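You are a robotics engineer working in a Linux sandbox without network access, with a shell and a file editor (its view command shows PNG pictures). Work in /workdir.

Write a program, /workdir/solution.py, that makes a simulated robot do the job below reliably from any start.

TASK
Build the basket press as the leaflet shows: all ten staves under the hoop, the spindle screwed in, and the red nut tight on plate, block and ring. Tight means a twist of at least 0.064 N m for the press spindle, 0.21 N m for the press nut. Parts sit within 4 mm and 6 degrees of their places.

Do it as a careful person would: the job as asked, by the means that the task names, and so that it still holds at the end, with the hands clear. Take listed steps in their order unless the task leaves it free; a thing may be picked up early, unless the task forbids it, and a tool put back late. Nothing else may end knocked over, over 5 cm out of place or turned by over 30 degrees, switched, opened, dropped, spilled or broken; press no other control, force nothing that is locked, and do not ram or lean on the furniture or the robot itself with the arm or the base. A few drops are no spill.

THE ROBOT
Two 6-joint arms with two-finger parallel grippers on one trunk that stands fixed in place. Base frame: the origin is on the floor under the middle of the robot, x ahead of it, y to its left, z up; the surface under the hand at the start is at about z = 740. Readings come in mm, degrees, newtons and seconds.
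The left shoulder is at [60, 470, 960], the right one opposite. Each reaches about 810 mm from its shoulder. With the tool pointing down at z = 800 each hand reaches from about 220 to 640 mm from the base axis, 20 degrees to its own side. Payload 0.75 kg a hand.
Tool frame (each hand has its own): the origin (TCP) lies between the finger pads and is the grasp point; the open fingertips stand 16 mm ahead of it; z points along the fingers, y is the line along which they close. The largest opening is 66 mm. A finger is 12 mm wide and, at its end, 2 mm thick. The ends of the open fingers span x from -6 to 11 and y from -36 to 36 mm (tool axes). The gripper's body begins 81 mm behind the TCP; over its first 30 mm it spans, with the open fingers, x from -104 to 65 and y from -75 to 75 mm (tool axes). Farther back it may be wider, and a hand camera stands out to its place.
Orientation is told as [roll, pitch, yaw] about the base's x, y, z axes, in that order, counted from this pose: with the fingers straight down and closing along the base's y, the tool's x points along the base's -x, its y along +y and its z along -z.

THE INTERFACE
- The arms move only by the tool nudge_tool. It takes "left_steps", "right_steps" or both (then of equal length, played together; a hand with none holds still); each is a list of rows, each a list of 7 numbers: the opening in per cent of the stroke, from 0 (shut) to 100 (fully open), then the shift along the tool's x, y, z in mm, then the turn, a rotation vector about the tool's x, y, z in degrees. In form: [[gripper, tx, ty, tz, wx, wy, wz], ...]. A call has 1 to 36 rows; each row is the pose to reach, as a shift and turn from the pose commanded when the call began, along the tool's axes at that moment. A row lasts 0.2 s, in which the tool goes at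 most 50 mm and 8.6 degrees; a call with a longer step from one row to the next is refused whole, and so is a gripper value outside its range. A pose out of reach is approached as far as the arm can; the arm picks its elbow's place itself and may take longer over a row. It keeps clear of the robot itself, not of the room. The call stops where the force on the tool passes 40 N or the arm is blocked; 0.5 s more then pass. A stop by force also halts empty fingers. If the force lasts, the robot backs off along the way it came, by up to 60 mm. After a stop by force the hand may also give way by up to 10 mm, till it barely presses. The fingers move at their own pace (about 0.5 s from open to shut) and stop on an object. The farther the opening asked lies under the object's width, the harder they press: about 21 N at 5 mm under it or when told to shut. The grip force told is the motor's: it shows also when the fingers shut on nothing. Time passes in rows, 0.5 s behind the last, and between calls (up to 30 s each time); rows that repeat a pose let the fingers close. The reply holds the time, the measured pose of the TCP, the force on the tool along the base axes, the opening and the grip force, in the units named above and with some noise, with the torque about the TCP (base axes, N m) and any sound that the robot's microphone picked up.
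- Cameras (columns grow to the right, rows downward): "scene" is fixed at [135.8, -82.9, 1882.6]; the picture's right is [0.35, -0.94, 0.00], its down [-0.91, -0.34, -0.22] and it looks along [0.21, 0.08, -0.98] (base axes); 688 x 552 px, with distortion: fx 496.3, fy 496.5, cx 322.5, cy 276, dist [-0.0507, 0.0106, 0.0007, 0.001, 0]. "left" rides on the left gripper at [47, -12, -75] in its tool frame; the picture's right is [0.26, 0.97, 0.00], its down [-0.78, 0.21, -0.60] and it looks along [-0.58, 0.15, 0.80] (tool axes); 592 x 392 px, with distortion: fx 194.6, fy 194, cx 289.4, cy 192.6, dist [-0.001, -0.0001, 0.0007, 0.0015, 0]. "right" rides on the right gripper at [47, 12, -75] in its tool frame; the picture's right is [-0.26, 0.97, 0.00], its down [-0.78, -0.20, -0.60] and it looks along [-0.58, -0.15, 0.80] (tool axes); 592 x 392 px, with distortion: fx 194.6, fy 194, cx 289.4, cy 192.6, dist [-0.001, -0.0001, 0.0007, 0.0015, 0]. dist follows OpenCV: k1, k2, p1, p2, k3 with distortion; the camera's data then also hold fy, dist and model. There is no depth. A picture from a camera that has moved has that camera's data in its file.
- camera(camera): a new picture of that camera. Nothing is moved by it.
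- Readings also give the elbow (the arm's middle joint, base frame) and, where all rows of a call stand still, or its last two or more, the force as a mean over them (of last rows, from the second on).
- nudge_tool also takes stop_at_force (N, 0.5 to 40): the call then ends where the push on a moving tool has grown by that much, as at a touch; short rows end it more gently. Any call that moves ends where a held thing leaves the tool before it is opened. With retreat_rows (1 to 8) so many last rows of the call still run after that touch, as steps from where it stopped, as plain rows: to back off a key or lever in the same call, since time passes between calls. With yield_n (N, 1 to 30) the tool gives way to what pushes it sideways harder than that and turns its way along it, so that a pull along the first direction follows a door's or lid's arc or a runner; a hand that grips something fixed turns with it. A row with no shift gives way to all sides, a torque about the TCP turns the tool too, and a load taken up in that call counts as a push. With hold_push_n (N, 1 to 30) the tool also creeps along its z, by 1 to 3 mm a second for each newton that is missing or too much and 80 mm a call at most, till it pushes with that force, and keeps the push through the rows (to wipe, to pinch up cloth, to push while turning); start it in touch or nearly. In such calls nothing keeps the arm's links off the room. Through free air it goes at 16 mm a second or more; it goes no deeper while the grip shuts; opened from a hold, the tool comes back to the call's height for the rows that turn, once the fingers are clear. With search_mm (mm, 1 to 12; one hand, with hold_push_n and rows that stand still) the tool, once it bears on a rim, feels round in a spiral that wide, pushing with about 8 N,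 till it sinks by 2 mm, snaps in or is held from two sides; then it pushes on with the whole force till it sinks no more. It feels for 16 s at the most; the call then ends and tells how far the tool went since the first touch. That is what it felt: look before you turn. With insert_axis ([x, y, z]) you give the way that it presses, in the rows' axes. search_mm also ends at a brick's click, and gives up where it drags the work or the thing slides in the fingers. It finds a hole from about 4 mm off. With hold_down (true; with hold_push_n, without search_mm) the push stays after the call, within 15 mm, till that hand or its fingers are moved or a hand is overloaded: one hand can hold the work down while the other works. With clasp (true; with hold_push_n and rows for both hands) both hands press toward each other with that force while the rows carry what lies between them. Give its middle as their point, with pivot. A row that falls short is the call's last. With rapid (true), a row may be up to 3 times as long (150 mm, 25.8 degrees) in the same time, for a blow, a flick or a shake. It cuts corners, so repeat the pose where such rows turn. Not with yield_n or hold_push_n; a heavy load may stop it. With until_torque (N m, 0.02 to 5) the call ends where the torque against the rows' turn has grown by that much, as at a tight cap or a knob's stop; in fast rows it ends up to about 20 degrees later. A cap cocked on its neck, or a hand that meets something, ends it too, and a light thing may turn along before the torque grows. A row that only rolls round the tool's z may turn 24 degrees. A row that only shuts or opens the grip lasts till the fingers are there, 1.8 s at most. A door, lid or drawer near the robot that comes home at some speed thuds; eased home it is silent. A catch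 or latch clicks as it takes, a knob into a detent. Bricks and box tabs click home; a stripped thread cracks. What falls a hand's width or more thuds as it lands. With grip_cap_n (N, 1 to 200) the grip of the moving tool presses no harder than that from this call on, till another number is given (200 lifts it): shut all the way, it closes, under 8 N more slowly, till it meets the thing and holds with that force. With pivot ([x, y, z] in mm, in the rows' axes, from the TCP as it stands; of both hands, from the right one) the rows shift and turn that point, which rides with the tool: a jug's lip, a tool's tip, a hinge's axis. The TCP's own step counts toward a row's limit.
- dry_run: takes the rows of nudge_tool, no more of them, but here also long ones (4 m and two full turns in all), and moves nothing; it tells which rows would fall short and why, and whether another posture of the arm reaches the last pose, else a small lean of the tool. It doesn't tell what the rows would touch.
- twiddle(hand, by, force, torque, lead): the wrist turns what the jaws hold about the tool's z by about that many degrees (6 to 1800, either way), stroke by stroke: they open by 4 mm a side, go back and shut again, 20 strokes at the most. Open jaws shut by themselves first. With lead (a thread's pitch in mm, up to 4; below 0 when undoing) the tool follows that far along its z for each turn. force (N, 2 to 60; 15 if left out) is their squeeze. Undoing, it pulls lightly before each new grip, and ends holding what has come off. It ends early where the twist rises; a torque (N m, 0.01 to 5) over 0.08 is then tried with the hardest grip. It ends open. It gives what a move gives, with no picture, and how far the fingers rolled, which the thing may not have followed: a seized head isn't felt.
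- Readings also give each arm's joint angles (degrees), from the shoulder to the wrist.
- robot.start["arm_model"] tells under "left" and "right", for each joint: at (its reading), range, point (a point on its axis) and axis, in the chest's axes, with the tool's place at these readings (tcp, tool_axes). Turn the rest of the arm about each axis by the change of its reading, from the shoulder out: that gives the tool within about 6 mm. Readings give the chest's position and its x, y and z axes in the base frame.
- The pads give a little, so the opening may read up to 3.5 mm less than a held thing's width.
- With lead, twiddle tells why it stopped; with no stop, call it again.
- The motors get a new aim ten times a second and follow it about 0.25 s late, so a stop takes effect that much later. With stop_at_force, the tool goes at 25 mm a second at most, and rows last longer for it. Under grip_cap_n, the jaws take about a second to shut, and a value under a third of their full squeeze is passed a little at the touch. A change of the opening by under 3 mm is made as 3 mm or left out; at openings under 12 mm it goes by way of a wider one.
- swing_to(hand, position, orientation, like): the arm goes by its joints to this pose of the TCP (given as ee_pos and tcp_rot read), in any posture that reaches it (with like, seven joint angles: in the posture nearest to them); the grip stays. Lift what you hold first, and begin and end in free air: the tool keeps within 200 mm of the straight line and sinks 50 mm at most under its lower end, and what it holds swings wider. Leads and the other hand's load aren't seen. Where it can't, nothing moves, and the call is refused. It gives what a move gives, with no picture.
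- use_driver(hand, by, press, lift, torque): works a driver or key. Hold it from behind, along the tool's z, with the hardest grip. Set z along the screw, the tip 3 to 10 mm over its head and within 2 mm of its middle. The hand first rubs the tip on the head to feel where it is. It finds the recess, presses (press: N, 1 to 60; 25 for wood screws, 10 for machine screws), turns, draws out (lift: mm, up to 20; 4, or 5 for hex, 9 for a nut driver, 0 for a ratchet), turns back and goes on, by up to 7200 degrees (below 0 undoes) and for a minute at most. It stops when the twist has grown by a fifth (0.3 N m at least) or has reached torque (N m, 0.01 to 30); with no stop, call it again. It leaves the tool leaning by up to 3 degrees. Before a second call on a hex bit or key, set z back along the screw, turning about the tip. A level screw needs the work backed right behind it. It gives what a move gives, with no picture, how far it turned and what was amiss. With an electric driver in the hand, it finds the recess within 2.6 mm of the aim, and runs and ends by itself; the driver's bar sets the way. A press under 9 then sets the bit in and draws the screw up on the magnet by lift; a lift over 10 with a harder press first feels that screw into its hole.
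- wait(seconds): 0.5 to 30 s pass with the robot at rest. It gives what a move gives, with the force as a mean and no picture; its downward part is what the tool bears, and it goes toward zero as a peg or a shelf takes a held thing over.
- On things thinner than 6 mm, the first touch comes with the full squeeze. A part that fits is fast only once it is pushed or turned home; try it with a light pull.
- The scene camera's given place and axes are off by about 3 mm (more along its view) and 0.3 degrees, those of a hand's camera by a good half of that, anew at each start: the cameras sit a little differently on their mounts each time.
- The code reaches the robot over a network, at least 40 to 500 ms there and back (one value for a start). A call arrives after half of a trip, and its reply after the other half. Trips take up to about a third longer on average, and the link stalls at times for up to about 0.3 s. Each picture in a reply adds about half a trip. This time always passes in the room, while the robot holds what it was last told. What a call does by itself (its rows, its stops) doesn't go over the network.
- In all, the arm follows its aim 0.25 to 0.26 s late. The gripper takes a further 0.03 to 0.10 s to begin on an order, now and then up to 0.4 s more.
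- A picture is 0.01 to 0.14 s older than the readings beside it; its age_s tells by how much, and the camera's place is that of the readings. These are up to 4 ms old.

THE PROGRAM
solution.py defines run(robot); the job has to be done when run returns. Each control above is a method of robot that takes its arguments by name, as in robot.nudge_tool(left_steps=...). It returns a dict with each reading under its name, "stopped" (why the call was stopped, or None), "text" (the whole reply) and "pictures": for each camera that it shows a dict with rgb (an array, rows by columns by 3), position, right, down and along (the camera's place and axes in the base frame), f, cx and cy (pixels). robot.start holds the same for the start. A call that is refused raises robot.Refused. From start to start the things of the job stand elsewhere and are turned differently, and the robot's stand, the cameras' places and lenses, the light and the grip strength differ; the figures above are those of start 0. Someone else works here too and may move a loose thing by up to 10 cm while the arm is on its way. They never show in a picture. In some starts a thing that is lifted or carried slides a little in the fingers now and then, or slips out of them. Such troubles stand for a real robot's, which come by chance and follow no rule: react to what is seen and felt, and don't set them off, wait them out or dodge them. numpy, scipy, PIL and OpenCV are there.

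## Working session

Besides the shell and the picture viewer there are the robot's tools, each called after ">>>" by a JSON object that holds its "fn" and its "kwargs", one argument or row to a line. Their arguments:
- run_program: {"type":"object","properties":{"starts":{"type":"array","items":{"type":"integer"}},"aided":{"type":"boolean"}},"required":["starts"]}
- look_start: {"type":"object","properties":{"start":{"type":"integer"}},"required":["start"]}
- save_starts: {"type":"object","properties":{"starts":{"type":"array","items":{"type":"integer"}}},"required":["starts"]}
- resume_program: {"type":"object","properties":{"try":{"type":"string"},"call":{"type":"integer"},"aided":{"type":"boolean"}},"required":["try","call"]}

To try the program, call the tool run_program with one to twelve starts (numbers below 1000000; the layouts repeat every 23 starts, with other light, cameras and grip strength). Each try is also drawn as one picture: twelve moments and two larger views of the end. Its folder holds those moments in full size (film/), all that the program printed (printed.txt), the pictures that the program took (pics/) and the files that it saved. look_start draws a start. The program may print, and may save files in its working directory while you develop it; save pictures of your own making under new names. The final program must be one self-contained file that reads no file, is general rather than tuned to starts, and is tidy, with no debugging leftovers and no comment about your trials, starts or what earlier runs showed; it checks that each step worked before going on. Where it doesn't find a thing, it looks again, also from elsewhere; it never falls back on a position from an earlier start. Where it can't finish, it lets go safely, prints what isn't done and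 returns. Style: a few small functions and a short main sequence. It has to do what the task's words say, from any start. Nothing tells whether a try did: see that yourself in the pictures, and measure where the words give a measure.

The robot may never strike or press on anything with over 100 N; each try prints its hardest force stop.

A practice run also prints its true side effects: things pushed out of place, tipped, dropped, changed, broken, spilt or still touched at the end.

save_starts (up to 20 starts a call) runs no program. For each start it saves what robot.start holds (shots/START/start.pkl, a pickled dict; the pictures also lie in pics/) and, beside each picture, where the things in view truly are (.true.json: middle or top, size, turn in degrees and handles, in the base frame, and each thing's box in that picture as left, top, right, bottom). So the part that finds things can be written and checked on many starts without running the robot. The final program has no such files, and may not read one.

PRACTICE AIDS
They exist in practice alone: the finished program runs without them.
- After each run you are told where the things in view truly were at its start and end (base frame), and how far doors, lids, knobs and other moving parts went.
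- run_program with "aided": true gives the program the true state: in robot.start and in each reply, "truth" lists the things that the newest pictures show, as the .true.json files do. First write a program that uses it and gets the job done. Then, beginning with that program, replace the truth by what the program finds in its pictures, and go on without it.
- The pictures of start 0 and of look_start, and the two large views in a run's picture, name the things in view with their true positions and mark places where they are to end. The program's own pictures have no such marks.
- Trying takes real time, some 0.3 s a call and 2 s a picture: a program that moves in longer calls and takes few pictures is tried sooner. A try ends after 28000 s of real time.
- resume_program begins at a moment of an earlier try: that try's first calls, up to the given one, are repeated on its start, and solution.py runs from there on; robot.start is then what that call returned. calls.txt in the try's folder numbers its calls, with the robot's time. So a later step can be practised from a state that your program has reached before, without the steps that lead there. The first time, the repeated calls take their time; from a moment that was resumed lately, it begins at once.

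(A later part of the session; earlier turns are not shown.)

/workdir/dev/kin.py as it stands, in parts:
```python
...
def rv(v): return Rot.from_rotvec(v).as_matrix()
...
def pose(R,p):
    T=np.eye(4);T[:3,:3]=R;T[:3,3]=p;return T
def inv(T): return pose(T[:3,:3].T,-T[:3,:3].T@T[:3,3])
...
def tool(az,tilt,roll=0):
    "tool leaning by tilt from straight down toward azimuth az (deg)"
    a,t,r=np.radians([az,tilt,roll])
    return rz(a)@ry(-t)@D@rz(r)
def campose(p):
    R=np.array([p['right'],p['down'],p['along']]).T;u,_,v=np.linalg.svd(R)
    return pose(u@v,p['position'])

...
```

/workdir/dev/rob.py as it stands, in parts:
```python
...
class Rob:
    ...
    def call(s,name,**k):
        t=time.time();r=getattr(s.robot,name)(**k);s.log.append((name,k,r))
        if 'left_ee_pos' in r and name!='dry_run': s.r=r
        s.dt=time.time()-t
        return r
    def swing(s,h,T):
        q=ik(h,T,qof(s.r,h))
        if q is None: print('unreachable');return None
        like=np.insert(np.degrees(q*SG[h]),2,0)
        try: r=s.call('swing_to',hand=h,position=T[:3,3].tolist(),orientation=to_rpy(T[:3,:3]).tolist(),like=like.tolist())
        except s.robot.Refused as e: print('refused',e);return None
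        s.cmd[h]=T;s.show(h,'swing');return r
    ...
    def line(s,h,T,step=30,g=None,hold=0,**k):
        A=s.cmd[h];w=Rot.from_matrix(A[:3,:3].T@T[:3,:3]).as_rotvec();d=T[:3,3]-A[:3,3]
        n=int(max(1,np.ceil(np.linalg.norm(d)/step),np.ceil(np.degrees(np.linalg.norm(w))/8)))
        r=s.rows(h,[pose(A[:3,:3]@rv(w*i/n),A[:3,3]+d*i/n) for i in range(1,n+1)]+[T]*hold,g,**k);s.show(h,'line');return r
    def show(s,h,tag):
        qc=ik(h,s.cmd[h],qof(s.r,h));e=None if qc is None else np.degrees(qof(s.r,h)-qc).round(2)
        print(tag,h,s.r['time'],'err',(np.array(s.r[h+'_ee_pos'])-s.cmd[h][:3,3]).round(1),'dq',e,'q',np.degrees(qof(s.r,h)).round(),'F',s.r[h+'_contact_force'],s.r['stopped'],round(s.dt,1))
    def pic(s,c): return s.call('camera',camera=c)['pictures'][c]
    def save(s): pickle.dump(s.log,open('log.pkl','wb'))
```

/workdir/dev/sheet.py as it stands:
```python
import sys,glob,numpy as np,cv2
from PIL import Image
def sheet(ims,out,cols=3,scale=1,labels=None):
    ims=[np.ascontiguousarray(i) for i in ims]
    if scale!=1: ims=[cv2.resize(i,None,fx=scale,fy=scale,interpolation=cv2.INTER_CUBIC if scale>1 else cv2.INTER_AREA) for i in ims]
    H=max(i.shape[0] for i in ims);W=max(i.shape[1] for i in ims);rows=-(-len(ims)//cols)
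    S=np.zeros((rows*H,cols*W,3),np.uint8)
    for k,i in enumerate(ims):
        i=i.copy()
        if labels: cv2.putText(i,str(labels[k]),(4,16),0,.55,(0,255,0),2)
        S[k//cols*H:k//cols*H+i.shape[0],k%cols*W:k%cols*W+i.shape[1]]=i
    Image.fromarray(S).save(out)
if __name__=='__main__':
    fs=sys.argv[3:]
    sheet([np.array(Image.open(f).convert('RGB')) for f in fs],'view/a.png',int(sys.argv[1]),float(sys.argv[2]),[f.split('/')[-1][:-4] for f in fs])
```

View /workdir/view/a.png

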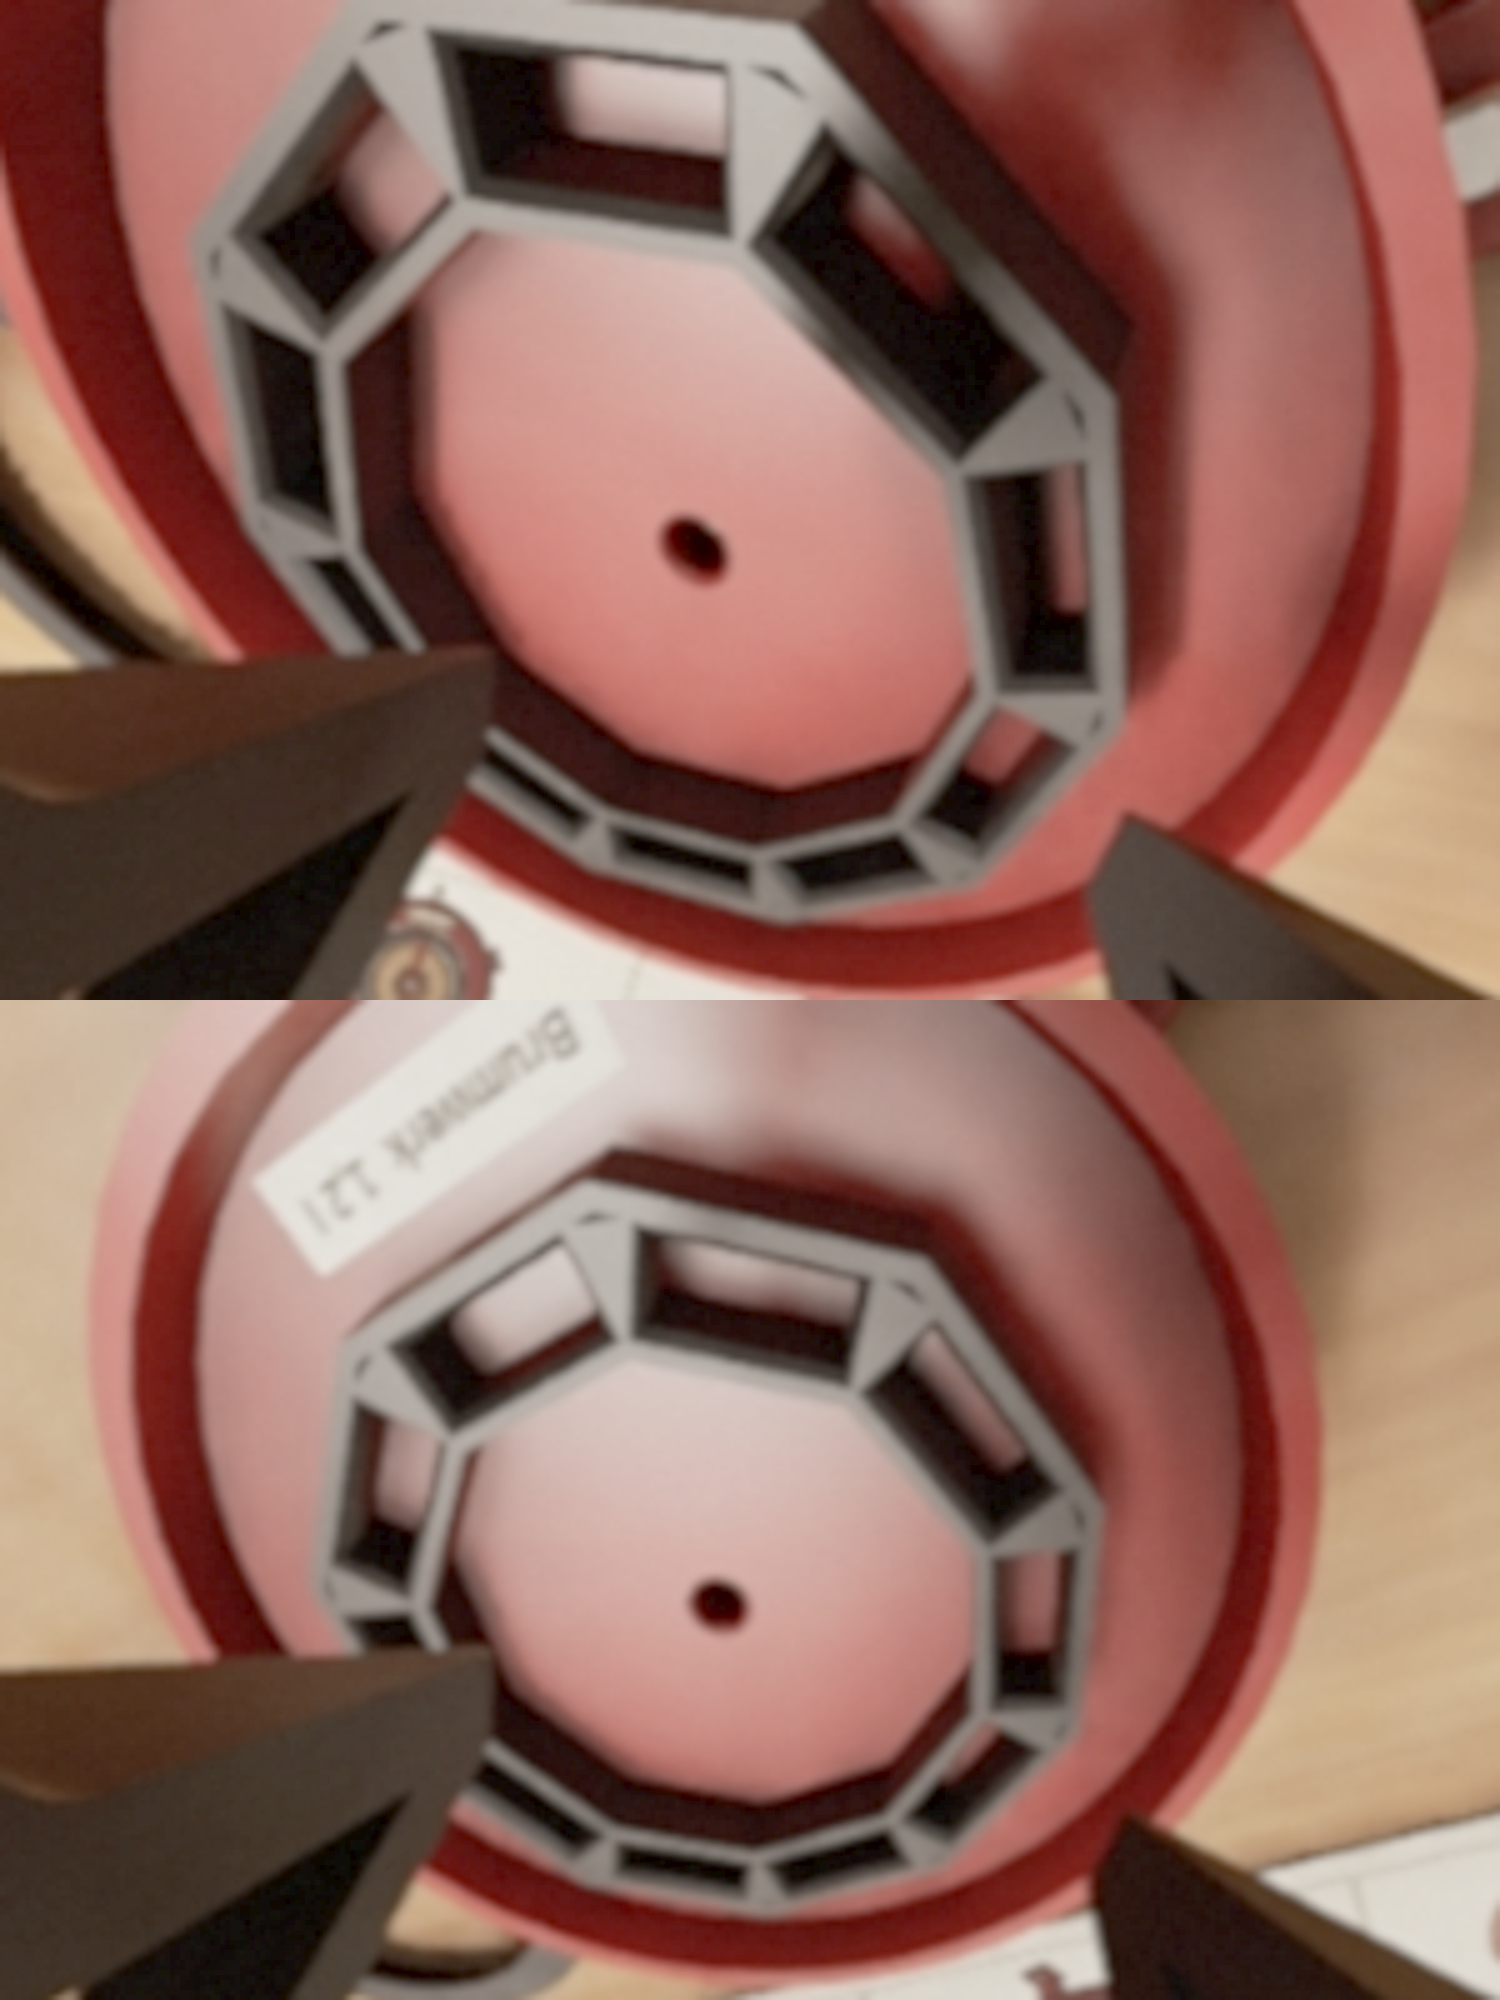

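```bash
cd /workdir; cat > dev/vis.py <<'E'
import numpy as np,cv2,pickle
from kin import *
from scipy.ndimage import map_coordinates
def project(p,q):
    "camera-frame points -> pixels"
    z=np.maximum(q[...,2],1e-3);x=q[...,0]/z;y=q[...,1]/z;k1,k2,p1,p2,k3=p['dist'];r=np.minimum(x*x+y*y,9);f=1+k1*r+k2*r*r
    return np.stack([p['f']*(x*f+2*p1*x*y+p2*(r+2*x*x))+p['cx'],p['fy']*(y*f+p1*(r+2*y*y)+2*p2*x*y)+p['cy']],-1)
def rays(p,uv):
    K=np.array([[p['f'],0,p['cx']],[0,p['fy'],p['cy']],[0,0,1]])
    n=cv2.undistortPoints(np.array(uv,float).reshape(-1,1,2),K,np.array(p['dist'],float))[:,0]
    return np.c_[n,np.ones(len(n))]
def tf(T,P): return np.asarray(P)@T[:3,:3].T+T[:3,3]
def twist(x): return pose(rv(x[3:]),x[:3])
def rectify(p,C,z,half=110,res=.25,centre=(0,0)):
    "C camera pose in object frame"
    X,Y=np.meshgrid(np.arange(half,-half,-res)+centre[0],np.arange(half,-half,-res)+centre[1],indexing='ij')
    uv=project(p,tf(inv(C),np.stack([X,Y,0*X+z],-1))).astype(np.float32)
    return cv2.remap(p['rgb'],uv[...,0],uv[...,1],cv2.INTER_CUBIC)
def pics(run):
    out=[];last=None
    for n,k,r in pickle.load(open(f'runs/{run}/log.pkl','rb')):
        if 'left_ee_pos' in r and n!='dry_run': last=r
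        if n=='camera':
            for c,p in r['pictures'].items(): out.append((c,p,last))
    return out
def draw(p,pts,scale=3,box=None,gamma=.7,cols=None):
    im=((p['rgb']/255.)**gamma*255).astype(np.uint8);x0,y0,x1,y1=box or (0,0,im.shape[1],im.shape[0])
    im=cv2.resize(im[y0:y1,x0:x1],None,fx=scale,fy=scale,interpolation=cv2.INTER_CUBIC)
    for k,uv in enumerate(pts):
        c=(cols or [(0,255,0),(0,255,255),(255,0,255),(255,255,0),(0,80,255)])[k%5]
        for u,v in uv:
            if abs(u)<3000 and abs(v)<3000: cv2.circle(im,(int(((u-x0+.5)*scale-.5)*16),int(((v-y0+.5)*scale-.5)*16)),12,c,-1,cv2.LINE_AA,4)
    return im
E
cat > dev/t2.py <<'E'
import sys;sys.path.insert(0,'dev')
from vis import *
from sheet import sheet
from scipy.optimize import least_squares
np.set_printoptions(suppress=True,precision=2,linewidth=200)
P=[x for x in pics('005_start0') if x[0]!='scene']
c,p,r=P[0]
uv=(np.array([(345,345),(590,180),(925,255),(1103,505),(1080,735),(945,865),(765,912),(318,595)])+.5)/5-.5+[130,0]
ang=np.radians([198,162,126,90,54,18,-18,234])
R=63/np.cos(np.radians(18))
X=np.c_[R*np.cos(ang),R*np.sin(ang),0*ang+50]
C0=inv(pose(np.eye(3),[550,45,740]))@campose(p)
s=least_squares(lambda x:(project(p,tf(inv(C0@twist(x)),X))-uv).ravel(),np.zeros(6))
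C=C0@twist(s.x);print(s.fun,s.x[:3],np.degrees(s.x[3:]));print(C0,C)
ims=[]
for z in (50,30):
    im=rectify(p,C,z,res=.25);im=((im/255.)**.6*255).astype(np.uint8)
    for k in range(-100,101,10):
        cv2.line(im,(440+k*4,436),(440+k*4,444),(0,255,0));cv2.line(im,(436,440+k*4),(444,440+k*4),(0,255,0))
    ims.append(im)
sheet(ims,'view/a.png',2)
pickle.dump(C,open('dev/C0.pkl','wb'))
E
python3 dev/t2.py
```

```text
[-0.06  0.06  0.09  0.58 -0.01  0.81 -0.17 -0.36 -0.07 -0.92  0.4   0.46  1.46  0.7  -1.17 -1.59] [11.87 -4.22 16.42] [2.97 0.29 0.77]
[[  0.44   0.55   0.71 -91.6 ]
 [  0.9   -0.19  -0.4   61.4 ]
 [ -0.08   0.81  -0.58 206.5 ]
 [  0.     0.     0.     1.  ]] [[  0.44   0.58   0.69 -77.03]
 [  0.89  -0.22  -0.39  66.26]
 [ -0.07   0.78  -0.62 192.63]
 [  0.     0.     0.     1.  ]]
```

View /workdir/view/a.png

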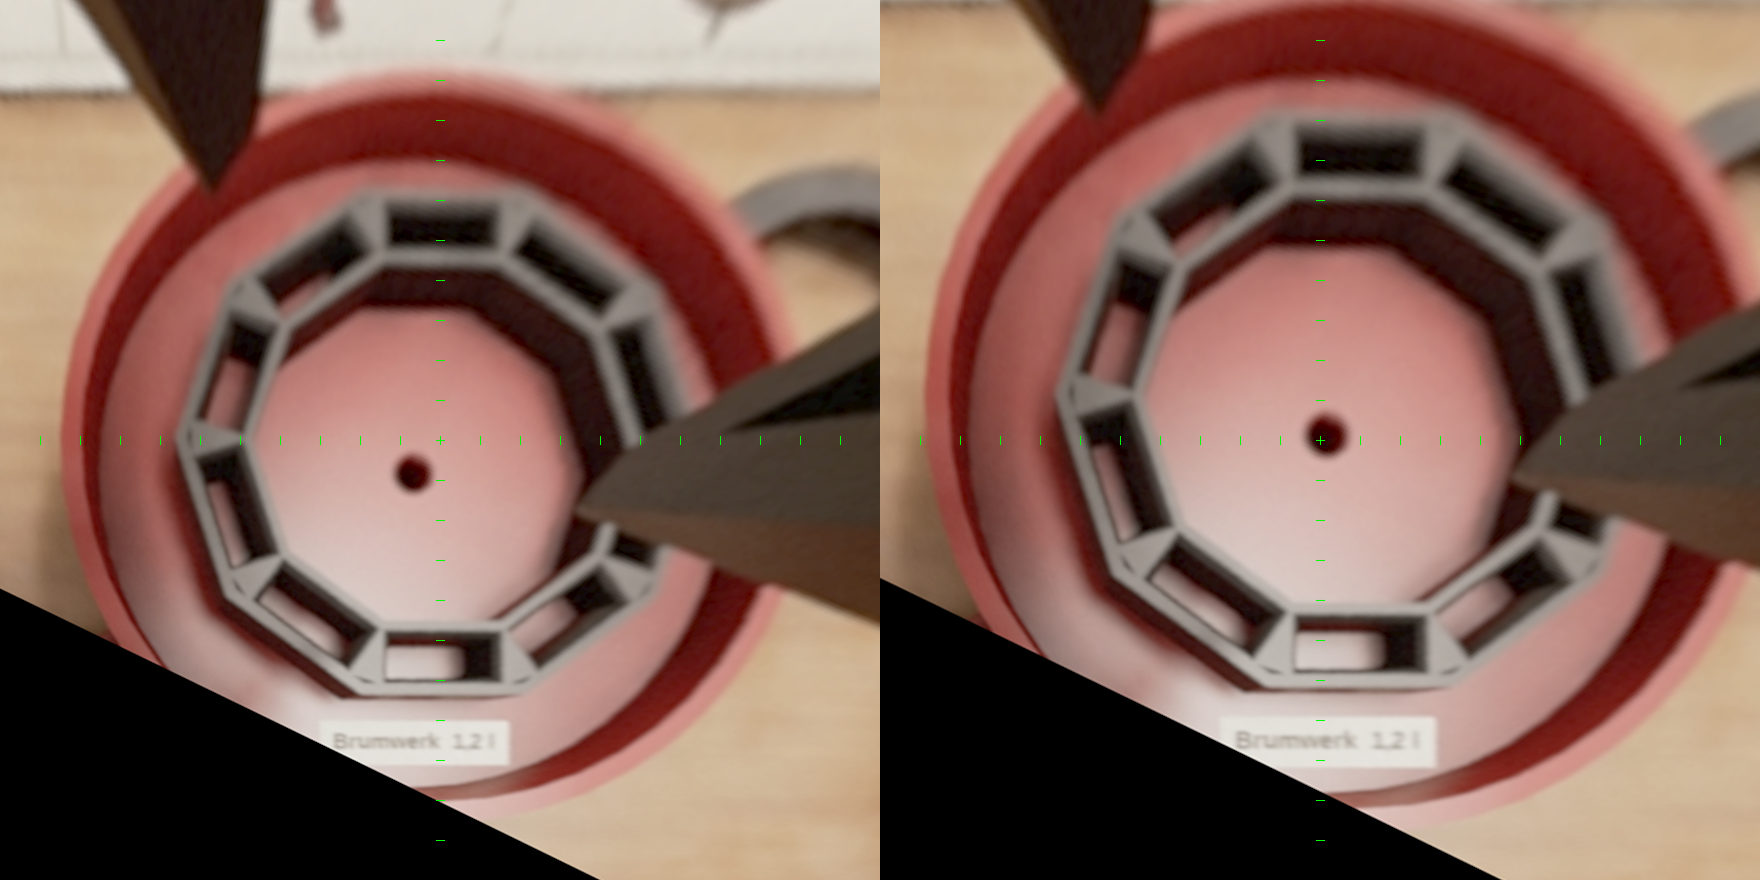

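```bash
cd /workdir; cat > solution.py <<'E'
import sys;sys.path.insert(0,'/workdir/dev')
from rob import *
np.set_printoptions(suppress=True,linewidth=200)
def aim(target,az,tilt,dist,roll=0,lead=12):
    R=tool(az,tilt,roll);a=np.radians(lead)
    cam=np.array(target)-dist*(R@np.array([-np.sin(a),0,np.cos(a)]))
    return pose(R,cam-R@np.array([47,0,-75])+[0,0,10])
def run(robot):
    b=Rob(robot);B=[550,45,785]
    b.swing('right',pose(tool(0,0),[330,-250,1000]))
    T=pose(tool(-40,45),[540,50,960]);b.swing('left',T)
    for ax,n in ((2,1),(0,1),(1,1)):
        print('axis',ax)
        for s in [-3]*8+[3]*14+[-3]*6:
            T=T.copy();T[ax,3]+=s;b.line('left',T)
    print('hold');b.line('left',T,hold=10);b.call('wait',seconds=10);b.show('left','wait')
    for g in (100,50,0):
        b.line('left',T,g=g,hold=4);b.pic('left')
    b.line('left',T,g=100,hold=4)
    b.save()
E
```

```text
(no output)
```

>>> {"fn": "run_program", "kwargs": {
  "starts": [0]
}}

```text
start 0: the program ran to its end; ended at 107 s after 95 calls; force stops 0; side effects: none; picture: runs/006_start0/film.png
truly, at the start (base frame, mm): oak stave middle [404.0, 340.0, 800.0], turned -91.0 degrees; oak stave middle [404.0, 298.0, 800.0], turned -91.0 degrees; oak stave middle [403.0, 256.0, 800.0], turned -91.0 degrees; oak stave middle [403.0, 214.0, 800.0], turned -91.0 degrees; oak stave middle [402.0, 172.0, 800.0], turned -91.0 degrees; oak stave middle [484.0, 340.0, 800.0], turned -91.0 degrees; oak stave middle [484.0, 298.0, 800.0], turned -91.0 degrees; oak stave middle [483.0, 256.0, 800.0], turned -91.0 degrees; oak stave middle [483.0, 214.0, 800.0], turned -91.0 degrees; oak stave middle [482.0, 172.0, 800.0], turned -91.0 degrees; basket hoop middle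 [598.0, -126.0, 749.0], turned -75.0 degrees; press plate middle [739.0, -366.0, 784.0], turned -80.0 degrees; pressure block middle [306.0, -347.0, 751.0], turned -99.0 degrees; thrust ring middle [333.0, -151.0, 745.0], turned -152.0 degrees; press spindle middle [482.0, -315.0, 819.0], turned -93.0 degrees; press nut middle [407.0, 50.0, 753.0], turned 139.0 degrees
truly, at the end (base frame, mm): oak stave middle [404.0, 340.0, 800.0], turned -91.0 degrees; oak stave middle [404.0, 298.0, 800.0], turned -91.0 degrees; oak stave middle [403.0, 256.0, 800.0], turned -91.0 degrees; oak stave middle [403.0, 214.0, 800.0], turned -91.0 degrees; oak stave middle [402.0, 172.0, 800.0], turned -91.0 degrees; oak stave middle [484.0, 340.0, 800.0], turned -91.0 degrees; oak stave middle [483.0, 214.0, 800.0], turned -91.0 degrees; oak stave middle [482.0, 172.0, 800.0], turned -91.0 degrees; basket hoop middle [598.0, -126.0, 749.0], turned -75.0 degrees; press plate middle [739.0, -366.0, 784.0], turned -80.0 degrees; pressure block middle [306.0, -347.0, 751.0], turned -99.0 degrees; thrust ring middle [333.0, -151.0, 745.0], turned -152.0 degrees; press spindle middle [482.0, -315.0, 819.0], turned -93.0 degrees; press nut middle [407.0, 50.0, 753.0], turned 139.0 degrees; leaflet middle [801.0, 46.0, 873.0], turned -88.0 degrees; spindle holder middle [482.0, -315.0, 760.0], turned -93.0 degrees
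.48 -0.28] q [-41.  34.  75.   2.  29.  -3.] F [5.0, -3.1, -0.1] None 0.5
line left 74.5 err [ -1.6   0.8 -25.9] dq [-0.1   2.21  0.01  0.11  0.47 -0.18] q [-41.  33.  76.   2.  29.  -2.] F [4.9, -4.2, -1.7] None 0.9
line left 75.4 err [ -1.9   0.4 -25.6] dq [-0.06  2.2   0.04  0.2   0.45 -0.21] q [-41.  33.  76.   1.  29.  -2.] F [3.9, -4.1, -1.3] None 0.5
line left 76.3 err [ -2.4   0.  -25.4] dq [-0.13  2.18 -0.02  0.29  0.53 -0.34] q [-41.  32.  77.   1.  28.  -1.] F [5.3, -3.9, 0.5] None 0.5
line left 77.3 err [ -1.8   0.3 -25.5] dq [-0.1   2.26 -0.06  0.19  0.5  -0.29] q [-40.  32.  78.   0.  28.  -1.] F [3.9, -3.9, -1.3] None 0.5
line left 78.2 err [ -2.5   0.7 -25.5] dq [-0.07  2.14  0.2   0.21  0.36 -0.24] q [-40.  32.  78.   0.  28.  -0.] F [3.7, -3.7, -0.6] None 0.5
line left 79.2 err [ -2.4   4.  -25.3] dq [ 0.2   1.66  0.84 -0.11  0.1   0.11] q [-40.  31.  78.   0.  28.  -0.] F [1.3, -0.8, -1.2] None 0.5
line left 80.1 err [ -2.3   4.  -21.5] dq [ 0.17  1.28  0.98 -0.21  0.03  0.16] q [-40.  31.  78.   0.  28.  -1.] F [-1.5, 1.1, -1.2] None 0.7
line left 81.0 err [ -2.6   3.8 -17.6] dq [ 0.14  0.9   1.04 -0.1  -0.05  0.09] q [-41.  31.  77.   1.  28.  -1.] F [-2.2, 1.5, -1.0] None 0.5
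line left 82.0 err [ -2.3   3.6 -12.7] dq [ 0.1   0.51  1.01 -0.09 -0.03  0.12] q [-41.  31.  77.   1.  28.  -2.] F [-3.4, 2.0, 0.0] None 0.5
line left 82.9 err [ -2.7   3.1 -10.8] dq [ 0.06  0.31  0.98  0.04 -0.02 -0.08] q [-41.  32.  76.   2.  29.  -3.] F [-3.5, 3.8, -0.4] None 0.5
line left 83.9 err [ -2.1   3.  -12.2] dq [ 0.12  0.52  0.97 -0.02 -0.11  0.02] q [-41.  32.  75.   2.  29.  -3.] F [-3.4, 3.3, -0.9] None 0.5
hold
line left 86.8 err [ -1.8   2.7 -12. ] dq [ 0.12  0.52  0.87 -0.02 -0.01  0.02] q [-41.  32.  75.   2.  29.  -3.] F [-3.2, 3.6, -0.2] None 1.4
wait left 97.6 err [ -1.4   2.  -12.2] dq [ 0.02  0.72  0.57  0.08 -0.01  0.02] q [-42.  32.  75.   2.  29.  -3.] F [-0.5, 1.7, 0.6] None 5.2
line left 99.3 err [ -1.4   1.9 -12.3] dq [ 0.02  0.72  0.57  0.08 -0.01  0.02] q [-42.  32.  75.   2.  29.  -3.] F [-0.3, 1.2, 0.2] None 1.1
line left 101.6 err [ -1.6   2.1 -12.5] dq [0.02 0.72 0.47 0.08 0.29 0.02] q [-42.  32.  75.   2.  29.  -3.] F [-3.4, 3.9, 0.1] None 1.1
line left 104.0 err [ -1.5   1.4 -11.9] dq [ 0.02  0.72  0.47 -0.22  0.19  0.02] q [-42.  32.  75.   2.  29.  -3.] F [-0.3, 0.7, 0.2] None 1.0
line left 106.5 err [ -1.2   2.4 -12.4] dq [ 0.02  0.82  0.47  0.38  0.29 -0.38] q [-42.  32.  75.   3.  29.  -3.] F [-0.9, 1.6, 0.0] None 1.1
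```

```bash
cd /workdir; sed -n 2,62p runs/006_start0/printed.txt | cut -c11-140; python3 dev/sheet.py 2 1.6 $(ls runs/006_start0/pics/*left.png | grep -v 000_); python3 -c "
from PIL import Image
import numpy as np
a=np.array(Image.open('view/a.png'))/255.
Image.fromarray((a**.5*255).astype(np.uint8)).save('view/a.png')"
```

```text
 4.2 err [ -3.7   3.6 -12. ] dq [ 0.02  0.32  0.87  0.28  0.79 -0.48] q [-42.  32.  75.   2.  30.  -4.] F [-3.3, 3.0, 0.6] None 1.

5.2 err [ -2.5   3.1 -10.4] dq [ 0.02  0.44  0.48  0.25  0.86 -0.44] q [-42.  32.  75.   2.  29.  -4.] F [-3.0, 2.1, 0.2] None 0.5
6.1 err [-1.8  2.1 -8.2] dq [ 0.02  0.46  0.19  0.21  0.92 -0.3 ] q [-42.  32.  75.   2.  29.  -3.] F [-1.6, 1.4, 0.0] None 0.8
7.0 err [-1.   1.5 -6. ] dq [ 0.02  0.47 -0.09  0.28  0.89 -0.36] q [-42.  33.  75.   3.  29.  -4.] F [0.2, -0.1, 2.1] None 0.4
8.0 err [-0.7  1.7 -6. ] dq [ 0.02  0.48 -0.06  0.34  0.75 -0.32] q [-42.  33.  75.   3.  28.  -4.] F [0.5, -0.3, 1.7] None 0.4
8.9 err [-0.5  1.2 -5.6] dq [ 0.02  0.49 -0.23  0.3   0.81 -0.28] q [-42.  33.  76.   3.  28.  -4.] F [0.5, 0.8, 2.5] None 0.5
9.9 err [-0.3  1.3 -5.5] dq [ 0.02  0.49 -0.29  0.36  0.86 -0.24] q [-42.  33.  76.   3.  27.  -4.] F [0.7, 0.4, 2.1] None 0.5
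10.8 err [-0.9  1.7 -5.5] dq [ 0.02  0.39 -0.14  0.32  0.92 -0.19] q [-42.  33.  76.   3.  27.  -4.] F [0.5, 0.4, 0.9] None 0.5
11.8 err [-0.6  1.4 -5.1] dq [ 0.02  0.38 -0.18  0.38  0.87 -0.25] q [-42.  34.  76.   3.  26.  -4.] F [-0.3, 0.1, 0.4] None 0.8
12.7 err [-0.8  1.6 -8.9] dq [ 0.02  0.69  0.06  0.42  0.42 -0.19] q [-42.  34.  76.   3.  26.  -4.] F [-0.9, 1.2, 0.4] None 0.5
13.6 err [ -1.4   2.4 -12.8] dq [ 0.02  0.89  0.31  0.36  0.26 -0.24] q [-42.  34.  76.   3.  26.  -4.] F [-0.9, 1.0, 0.0] None 0.
14.6 err [ -2.3   2.8 -16.7] dq [ 0.02  1.09  0.57  0.4   0.31 -0.28] q [-42.  34.  76.   3.  27.  -4.] F [-1.7, 1.1, -0.6] None 0
15.6 err [ -2.2   2.7 -18.3] dq [ 0.02  1.28  0.54  0.44  0.35 -0.32] q [-42.  34.  76.   3.  28.  -4.] F [-1.9, 1.6, -0.8] None 0
16.5 err [ -2.1   2.7 -20.4] dq [ 0.02  1.47  0.51  0.48  0.29 -0.36] q [-42.  34.  76.   3.  28.  -4.] F [-1.9, 0.7, -1.5] None 0
17.5 err [ -2.6   3.1 -23.7] dq [ 0.02  1.56  0.79  0.51  0.22 -0.3 ] q [-42.  34.  76.   3.  28.  -3.] F [-0.1, 0.6, -1.6] None 0
18.4 err [ -2.9   3.4 -25.8] dq [ 0.02  1.74  0.78  0.45  0.36 -0.34] q [-42.  34.  75.   3.  29.  -3.] F [-0.2, 0.8, -2.4] None 0
19.4 err [ -2.7   3.4 -27.8] dq [ 0.02  1.92  0.87  0.48  0.19 -0.28] q [-42.  34.  75.   3.  29.  -3.] F [-0.3, -0.1, -2.1] None 
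20.3 err [ -2.9   3.3 -29.5] dq [ 0.02  2.09  0.87  0.41  0.21 -0.32] q [-42.  34.  75.   3.  30.  -3.] F [-0.2, -0.2, -1.4] None 
21.2 err [ -2.8   3.4 -31.1] dq [ 0.02  2.15  0.88  0.44  0.24 -0.35] q [-42.  34.  75.   3.  30.  -3.] F [-0.1, -1.1, -1.5] None 
22.2 err [ -2.9   3.4 -31.5] dq [ 0.02  2.22  0.89  0.47  0.16 -0.29] q [-42.  33.  74.   3.  31.  -3.] F [1.0, -1.4, -2.9] None 0
23.1 err [ -2.5   3.  -32.3] dq [ 0.02  2.27  0.91  0.4   0.08 -0.32] q [-42.  33.  74.   2.  31.  -3.] F [0.1, -1.0, -3.8] None 0
24.1 err [ -2.4   2.7 -31.9] dq [ 0.02  2.33  0.74  0.43  0.2  -0.26] q [-42.  33.  74.   2.  32.  -3.] F [1.0, -0.7, -2.6] None 0
25.0 err [ -2.4   3.  -32.4] dq [ 0.02  2.28  0.88  0.46  0.12 -0.29] q [-42.  33.  73.   2.  32.  -3.] F [1.3, -0.7, -1.6] None 0
25.9 err [ -2.    2.9 -28.6] dq [ 0.02  2.13  0.54  0.43  0.6  -0.36] q [-42.  33.  73.   2.  32.  -3.] F [1.8, -1.9, -1.4] None 0
26.9 err [ -1.6   2.3 -24.6] dq [ 0.02  1.97  0.21  0.4   0.68 -0.32] q [-42.  33.  73.   2.  32.  -3.] F [2.5, -2.9, -0.4] None 0
27.8 err [ -1.2   1.9 -21.6] dq [ 0.02  1.72  0.09  0.37  0.66 -0.29] q [-42.  33.  74.   2.  31.  -3.] F [3.3, -3.5, -0.3] None 0
28.8 err [ -0.9   1.5 -18.8] dq [ 0.02  1.55 -0.12  0.34  0.74 -0.25] q [-42.  33.  74.   2.  31.  -3.] F [3.5, -1.5, -0.5] None 0
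29.7 err [ -0.6   1.2 -16. ] dq [ 0.02  1.39 -0.23  0.31  0.81 -0.22] q [-42.  33.  74.   2.  30.  -3.] F [2.4, -2.5, 0.3] None 0.
30.7 err [ -0.6   1.1 -13.9] dq [ 0.02  1.22 -0.23  0.38  0.89 -0.18] q [-42.  33.  74.   3.  30.  -3.] F [2.4, -2.1, 0.0] None 0.

31.6 err [  0.4   2.8 -19.6] dq [ 0.15  1.67 -0.11  0.22  0.7   0.01] q [-42.  33.  75.   3.  29.  -4.] F [3.7, -2.8, -0.4] None 0
32.6 err [  0.2   2.2 -23.6] dq [ 0.19  2.11 -0.27  0.15  0.71  0.  ] q [-42.  33.  76.   3.  29.  -4.] F [4.2, -3.2, -0.3] None 0
33.5 err [  0.1   1.6 -25.5] dq [ 0.12  2.35 -0.32  0.26  0.81 -0.09] q [-42.  33.  76.   4.  29.  -5.] F [4.3, -4.1, -1.1] None 0
34.5 err [  0.    1.5 -25.7] dq [ 0.06  2.39 -0.36  0.27  0.8  -0.16] q [-42.  32.  77.   4.  29.  -5.] F [5.0, -3.8, -1.1] None 0
35.4 err [  0.4   1.6 -25.8] dq [ 0.1   2.42 -0.4   0.17  0.89 -0.03] q [-43.  32.  78.   4.  28.  -6.] F [4.8, -4.1, -1.3] None 0
36.3 err [ -0.1   2.1 -25.5] dq [ 0.14  2.24 -0.12  0.16  0.76  0.02] q [-43.  31.  79.   5.  28.  -6.] F [3.4, -3.7, -0.9] None 0
37.3 err [  0.2   2.  -24.5] dq [ 0.08  2.27 -0.33  0.14  0.83 -0.02] q [-43.  31.  79.   5.  28.  -7.] F [3.5, -4.8, 0.0] None 0.
38.2 err [  1.    2.2 -24.2] dq [ 0.13  2.38 -0.43  0.1   0.8   0.05] q [-43.  31.  80.   6.  28.  -7.] F [4.3, -3.8, -0.5] None 0
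39.2 err [ -2.3   2.3 -24.2] dq [-0.12  1.87  0.47  0.44  0.53 -0.42] q [-43.  30.  80.   5.  28.  -7.] F [-0.4, -0.5, -1.5] None 
40.1 err [ -3.5   2.5 -21.8] dq [-0.06  1.44  0.78  0.16  0.26 -0.18] q [-43.  30.  80.   5.  28.  -6.] F [-1.8, 1.4, -1.7] None 0
41.1 err [ -3.2   1.6 -15.7] dq [-0.1   0.92  0.7   0.07  0.09 -0.23] q [-43.  30.  79.   4.  28.  -6.] F [-2.9, 2.4, -0.7] None 0
42.0 err [ -2.9   1.2 -11.1] dq [-0.14  0.49  0.74  0.07  0.   -0.16] q [-43.  30.  78.   4.  28.  -5.] F [-3.3, 2.7, -0.1] None 0
43.0 err [ -3.8   1.3 -10.5] dq [-0.18  0.35  0.88  0.16  0.01 -0.29] q [-42.  31.  78.   4.  28.  -5.] F [-3.1, 2.3, -0.2] None 0
43.9 err [ -3.7   2.5 -10.7] dq [-0.11  0.21  1.03  0.15  0.01 -0.2 ] q [-42.  31.  77.   3.  28.  -4.] F [-3.0, 2.7, 0.7] None 0.
44.9 err [ -3.3   2.1 -10.7] dq [-0.05  0.37  0.89  0.12  0.   -0.09] q [-42.  32.  76.   3.  29.  -4.] F [-4.1, 2.5, -0.8] None 0
45.8 err [ -3.6   1.8 -11.3] dq [-0.08  0.32  1.07  0.18 -0.01 -0.18] q [-42.  32.  75.   2.  29.  -3.] F [-2.8, 3.7, -0.6] None 0
46.8 err [ -2.9   2.1 -10.9] dq [-0.01  0.36  0.96  0.13 -0.04 -0.16] q [-41.  32.  74.   2.  29.  -3.] F [-3.3, 3.5, 0.1] None 0.
47.7 err [ -3.4   1.2 -11.3] dq [-0.13  0.5   0.76  0.17  0.03 -0.32] q [-41.  33.  74.   2.  30.  -2.] F [-4.3, 3.9, -0.2] None 0
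48.7 err [ -2.8   1.5 -11.2] dq [-0.06  0.53  0.77  0.11  0.09 -0.17] q [-41.  34.  73.   1.  30.  -2.] F [-3.5, 2.3, 0.1] None 0.
49.8 err [ -3.4   0.7 -10.5] dq [-0.18  0.46  0.69  0.23  0.15 -0.31] q [-41.  34.  72.   1.  30.  -2.] F [-3.5, 2.7, -0.8] None 0
50.8 err [ -3.4   1.4 -11. ] dq [-0.1   0.38  0.93  0.24 -0.01 -0.24] q [-40.  34.  71.   1.  31.  -1.] F [-4.0, 3.1, -0.2] None 0
51.7 err [ -4.1   0.5 -11.6] dq [-0.22  0.39  0.88  0.25  0.03 -0.36] q [-40.  35.  70.   0.  31.  -1.] F [-3.0, 3.0, 0.0] None 0.
52.7 err [ -1.    1.2 -12.9] dq [ 0.    0.98  0.13 -0.06  0.39  0.06] q [-40.  35.  70.   0.  31.  -1.] F [1.3, -1.2, 0.9] None 0.
53.6 err [  0.3   1.8 -17.4] dq [ 0.12  1.46 -0.01 -0.07  0.45  0.09] q [-40.  35.  71.   1.  31.  -1.] F [2.8, -1.6, 0.8] None 0.
54.6 err [ -0.9   1.8 -23.2] dq [0.14 1.93 0.07 0.01 0.39 0.03] q [-41.  35.  72.   1.  30.  -2.] F [4.5, -3.6, 0.1] None 0.5
55.5 err [ -0.3   2.7 -26.7] dq [ 0.17  2.2   0.16 -0.13  0.43  0.18] q [-41.  35.  73.   1.  30.  -2.] F [3.8, -4.1, -0.3] None 0
56.4 err [ -0.2   2.6 -26.6] dq [ 0.19  2.26  0.16 -0.17  0.36  0.14] q [-41.  34.  74.   2.  30.  -2.] F [5.1, -3.0, -1.5] None 0
57.3 err [ -0.4   2.2 -26. ] dq [ 0.12  2.22 -0.03 -0.12  0.49  0.12] q [-41.  34.  74.   2.  30.  -3.] F [5.1, -4.8, -1.1] None 0

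58.3 err [ -1.5   3.4 -24.8] dq [ 0.18  1.81  0.57 -0.07  0.18  0.1 ] q [-42.  34.  74.   2.  30.  -3.] F [-0.5, 0.5, -1.6] None 0
```

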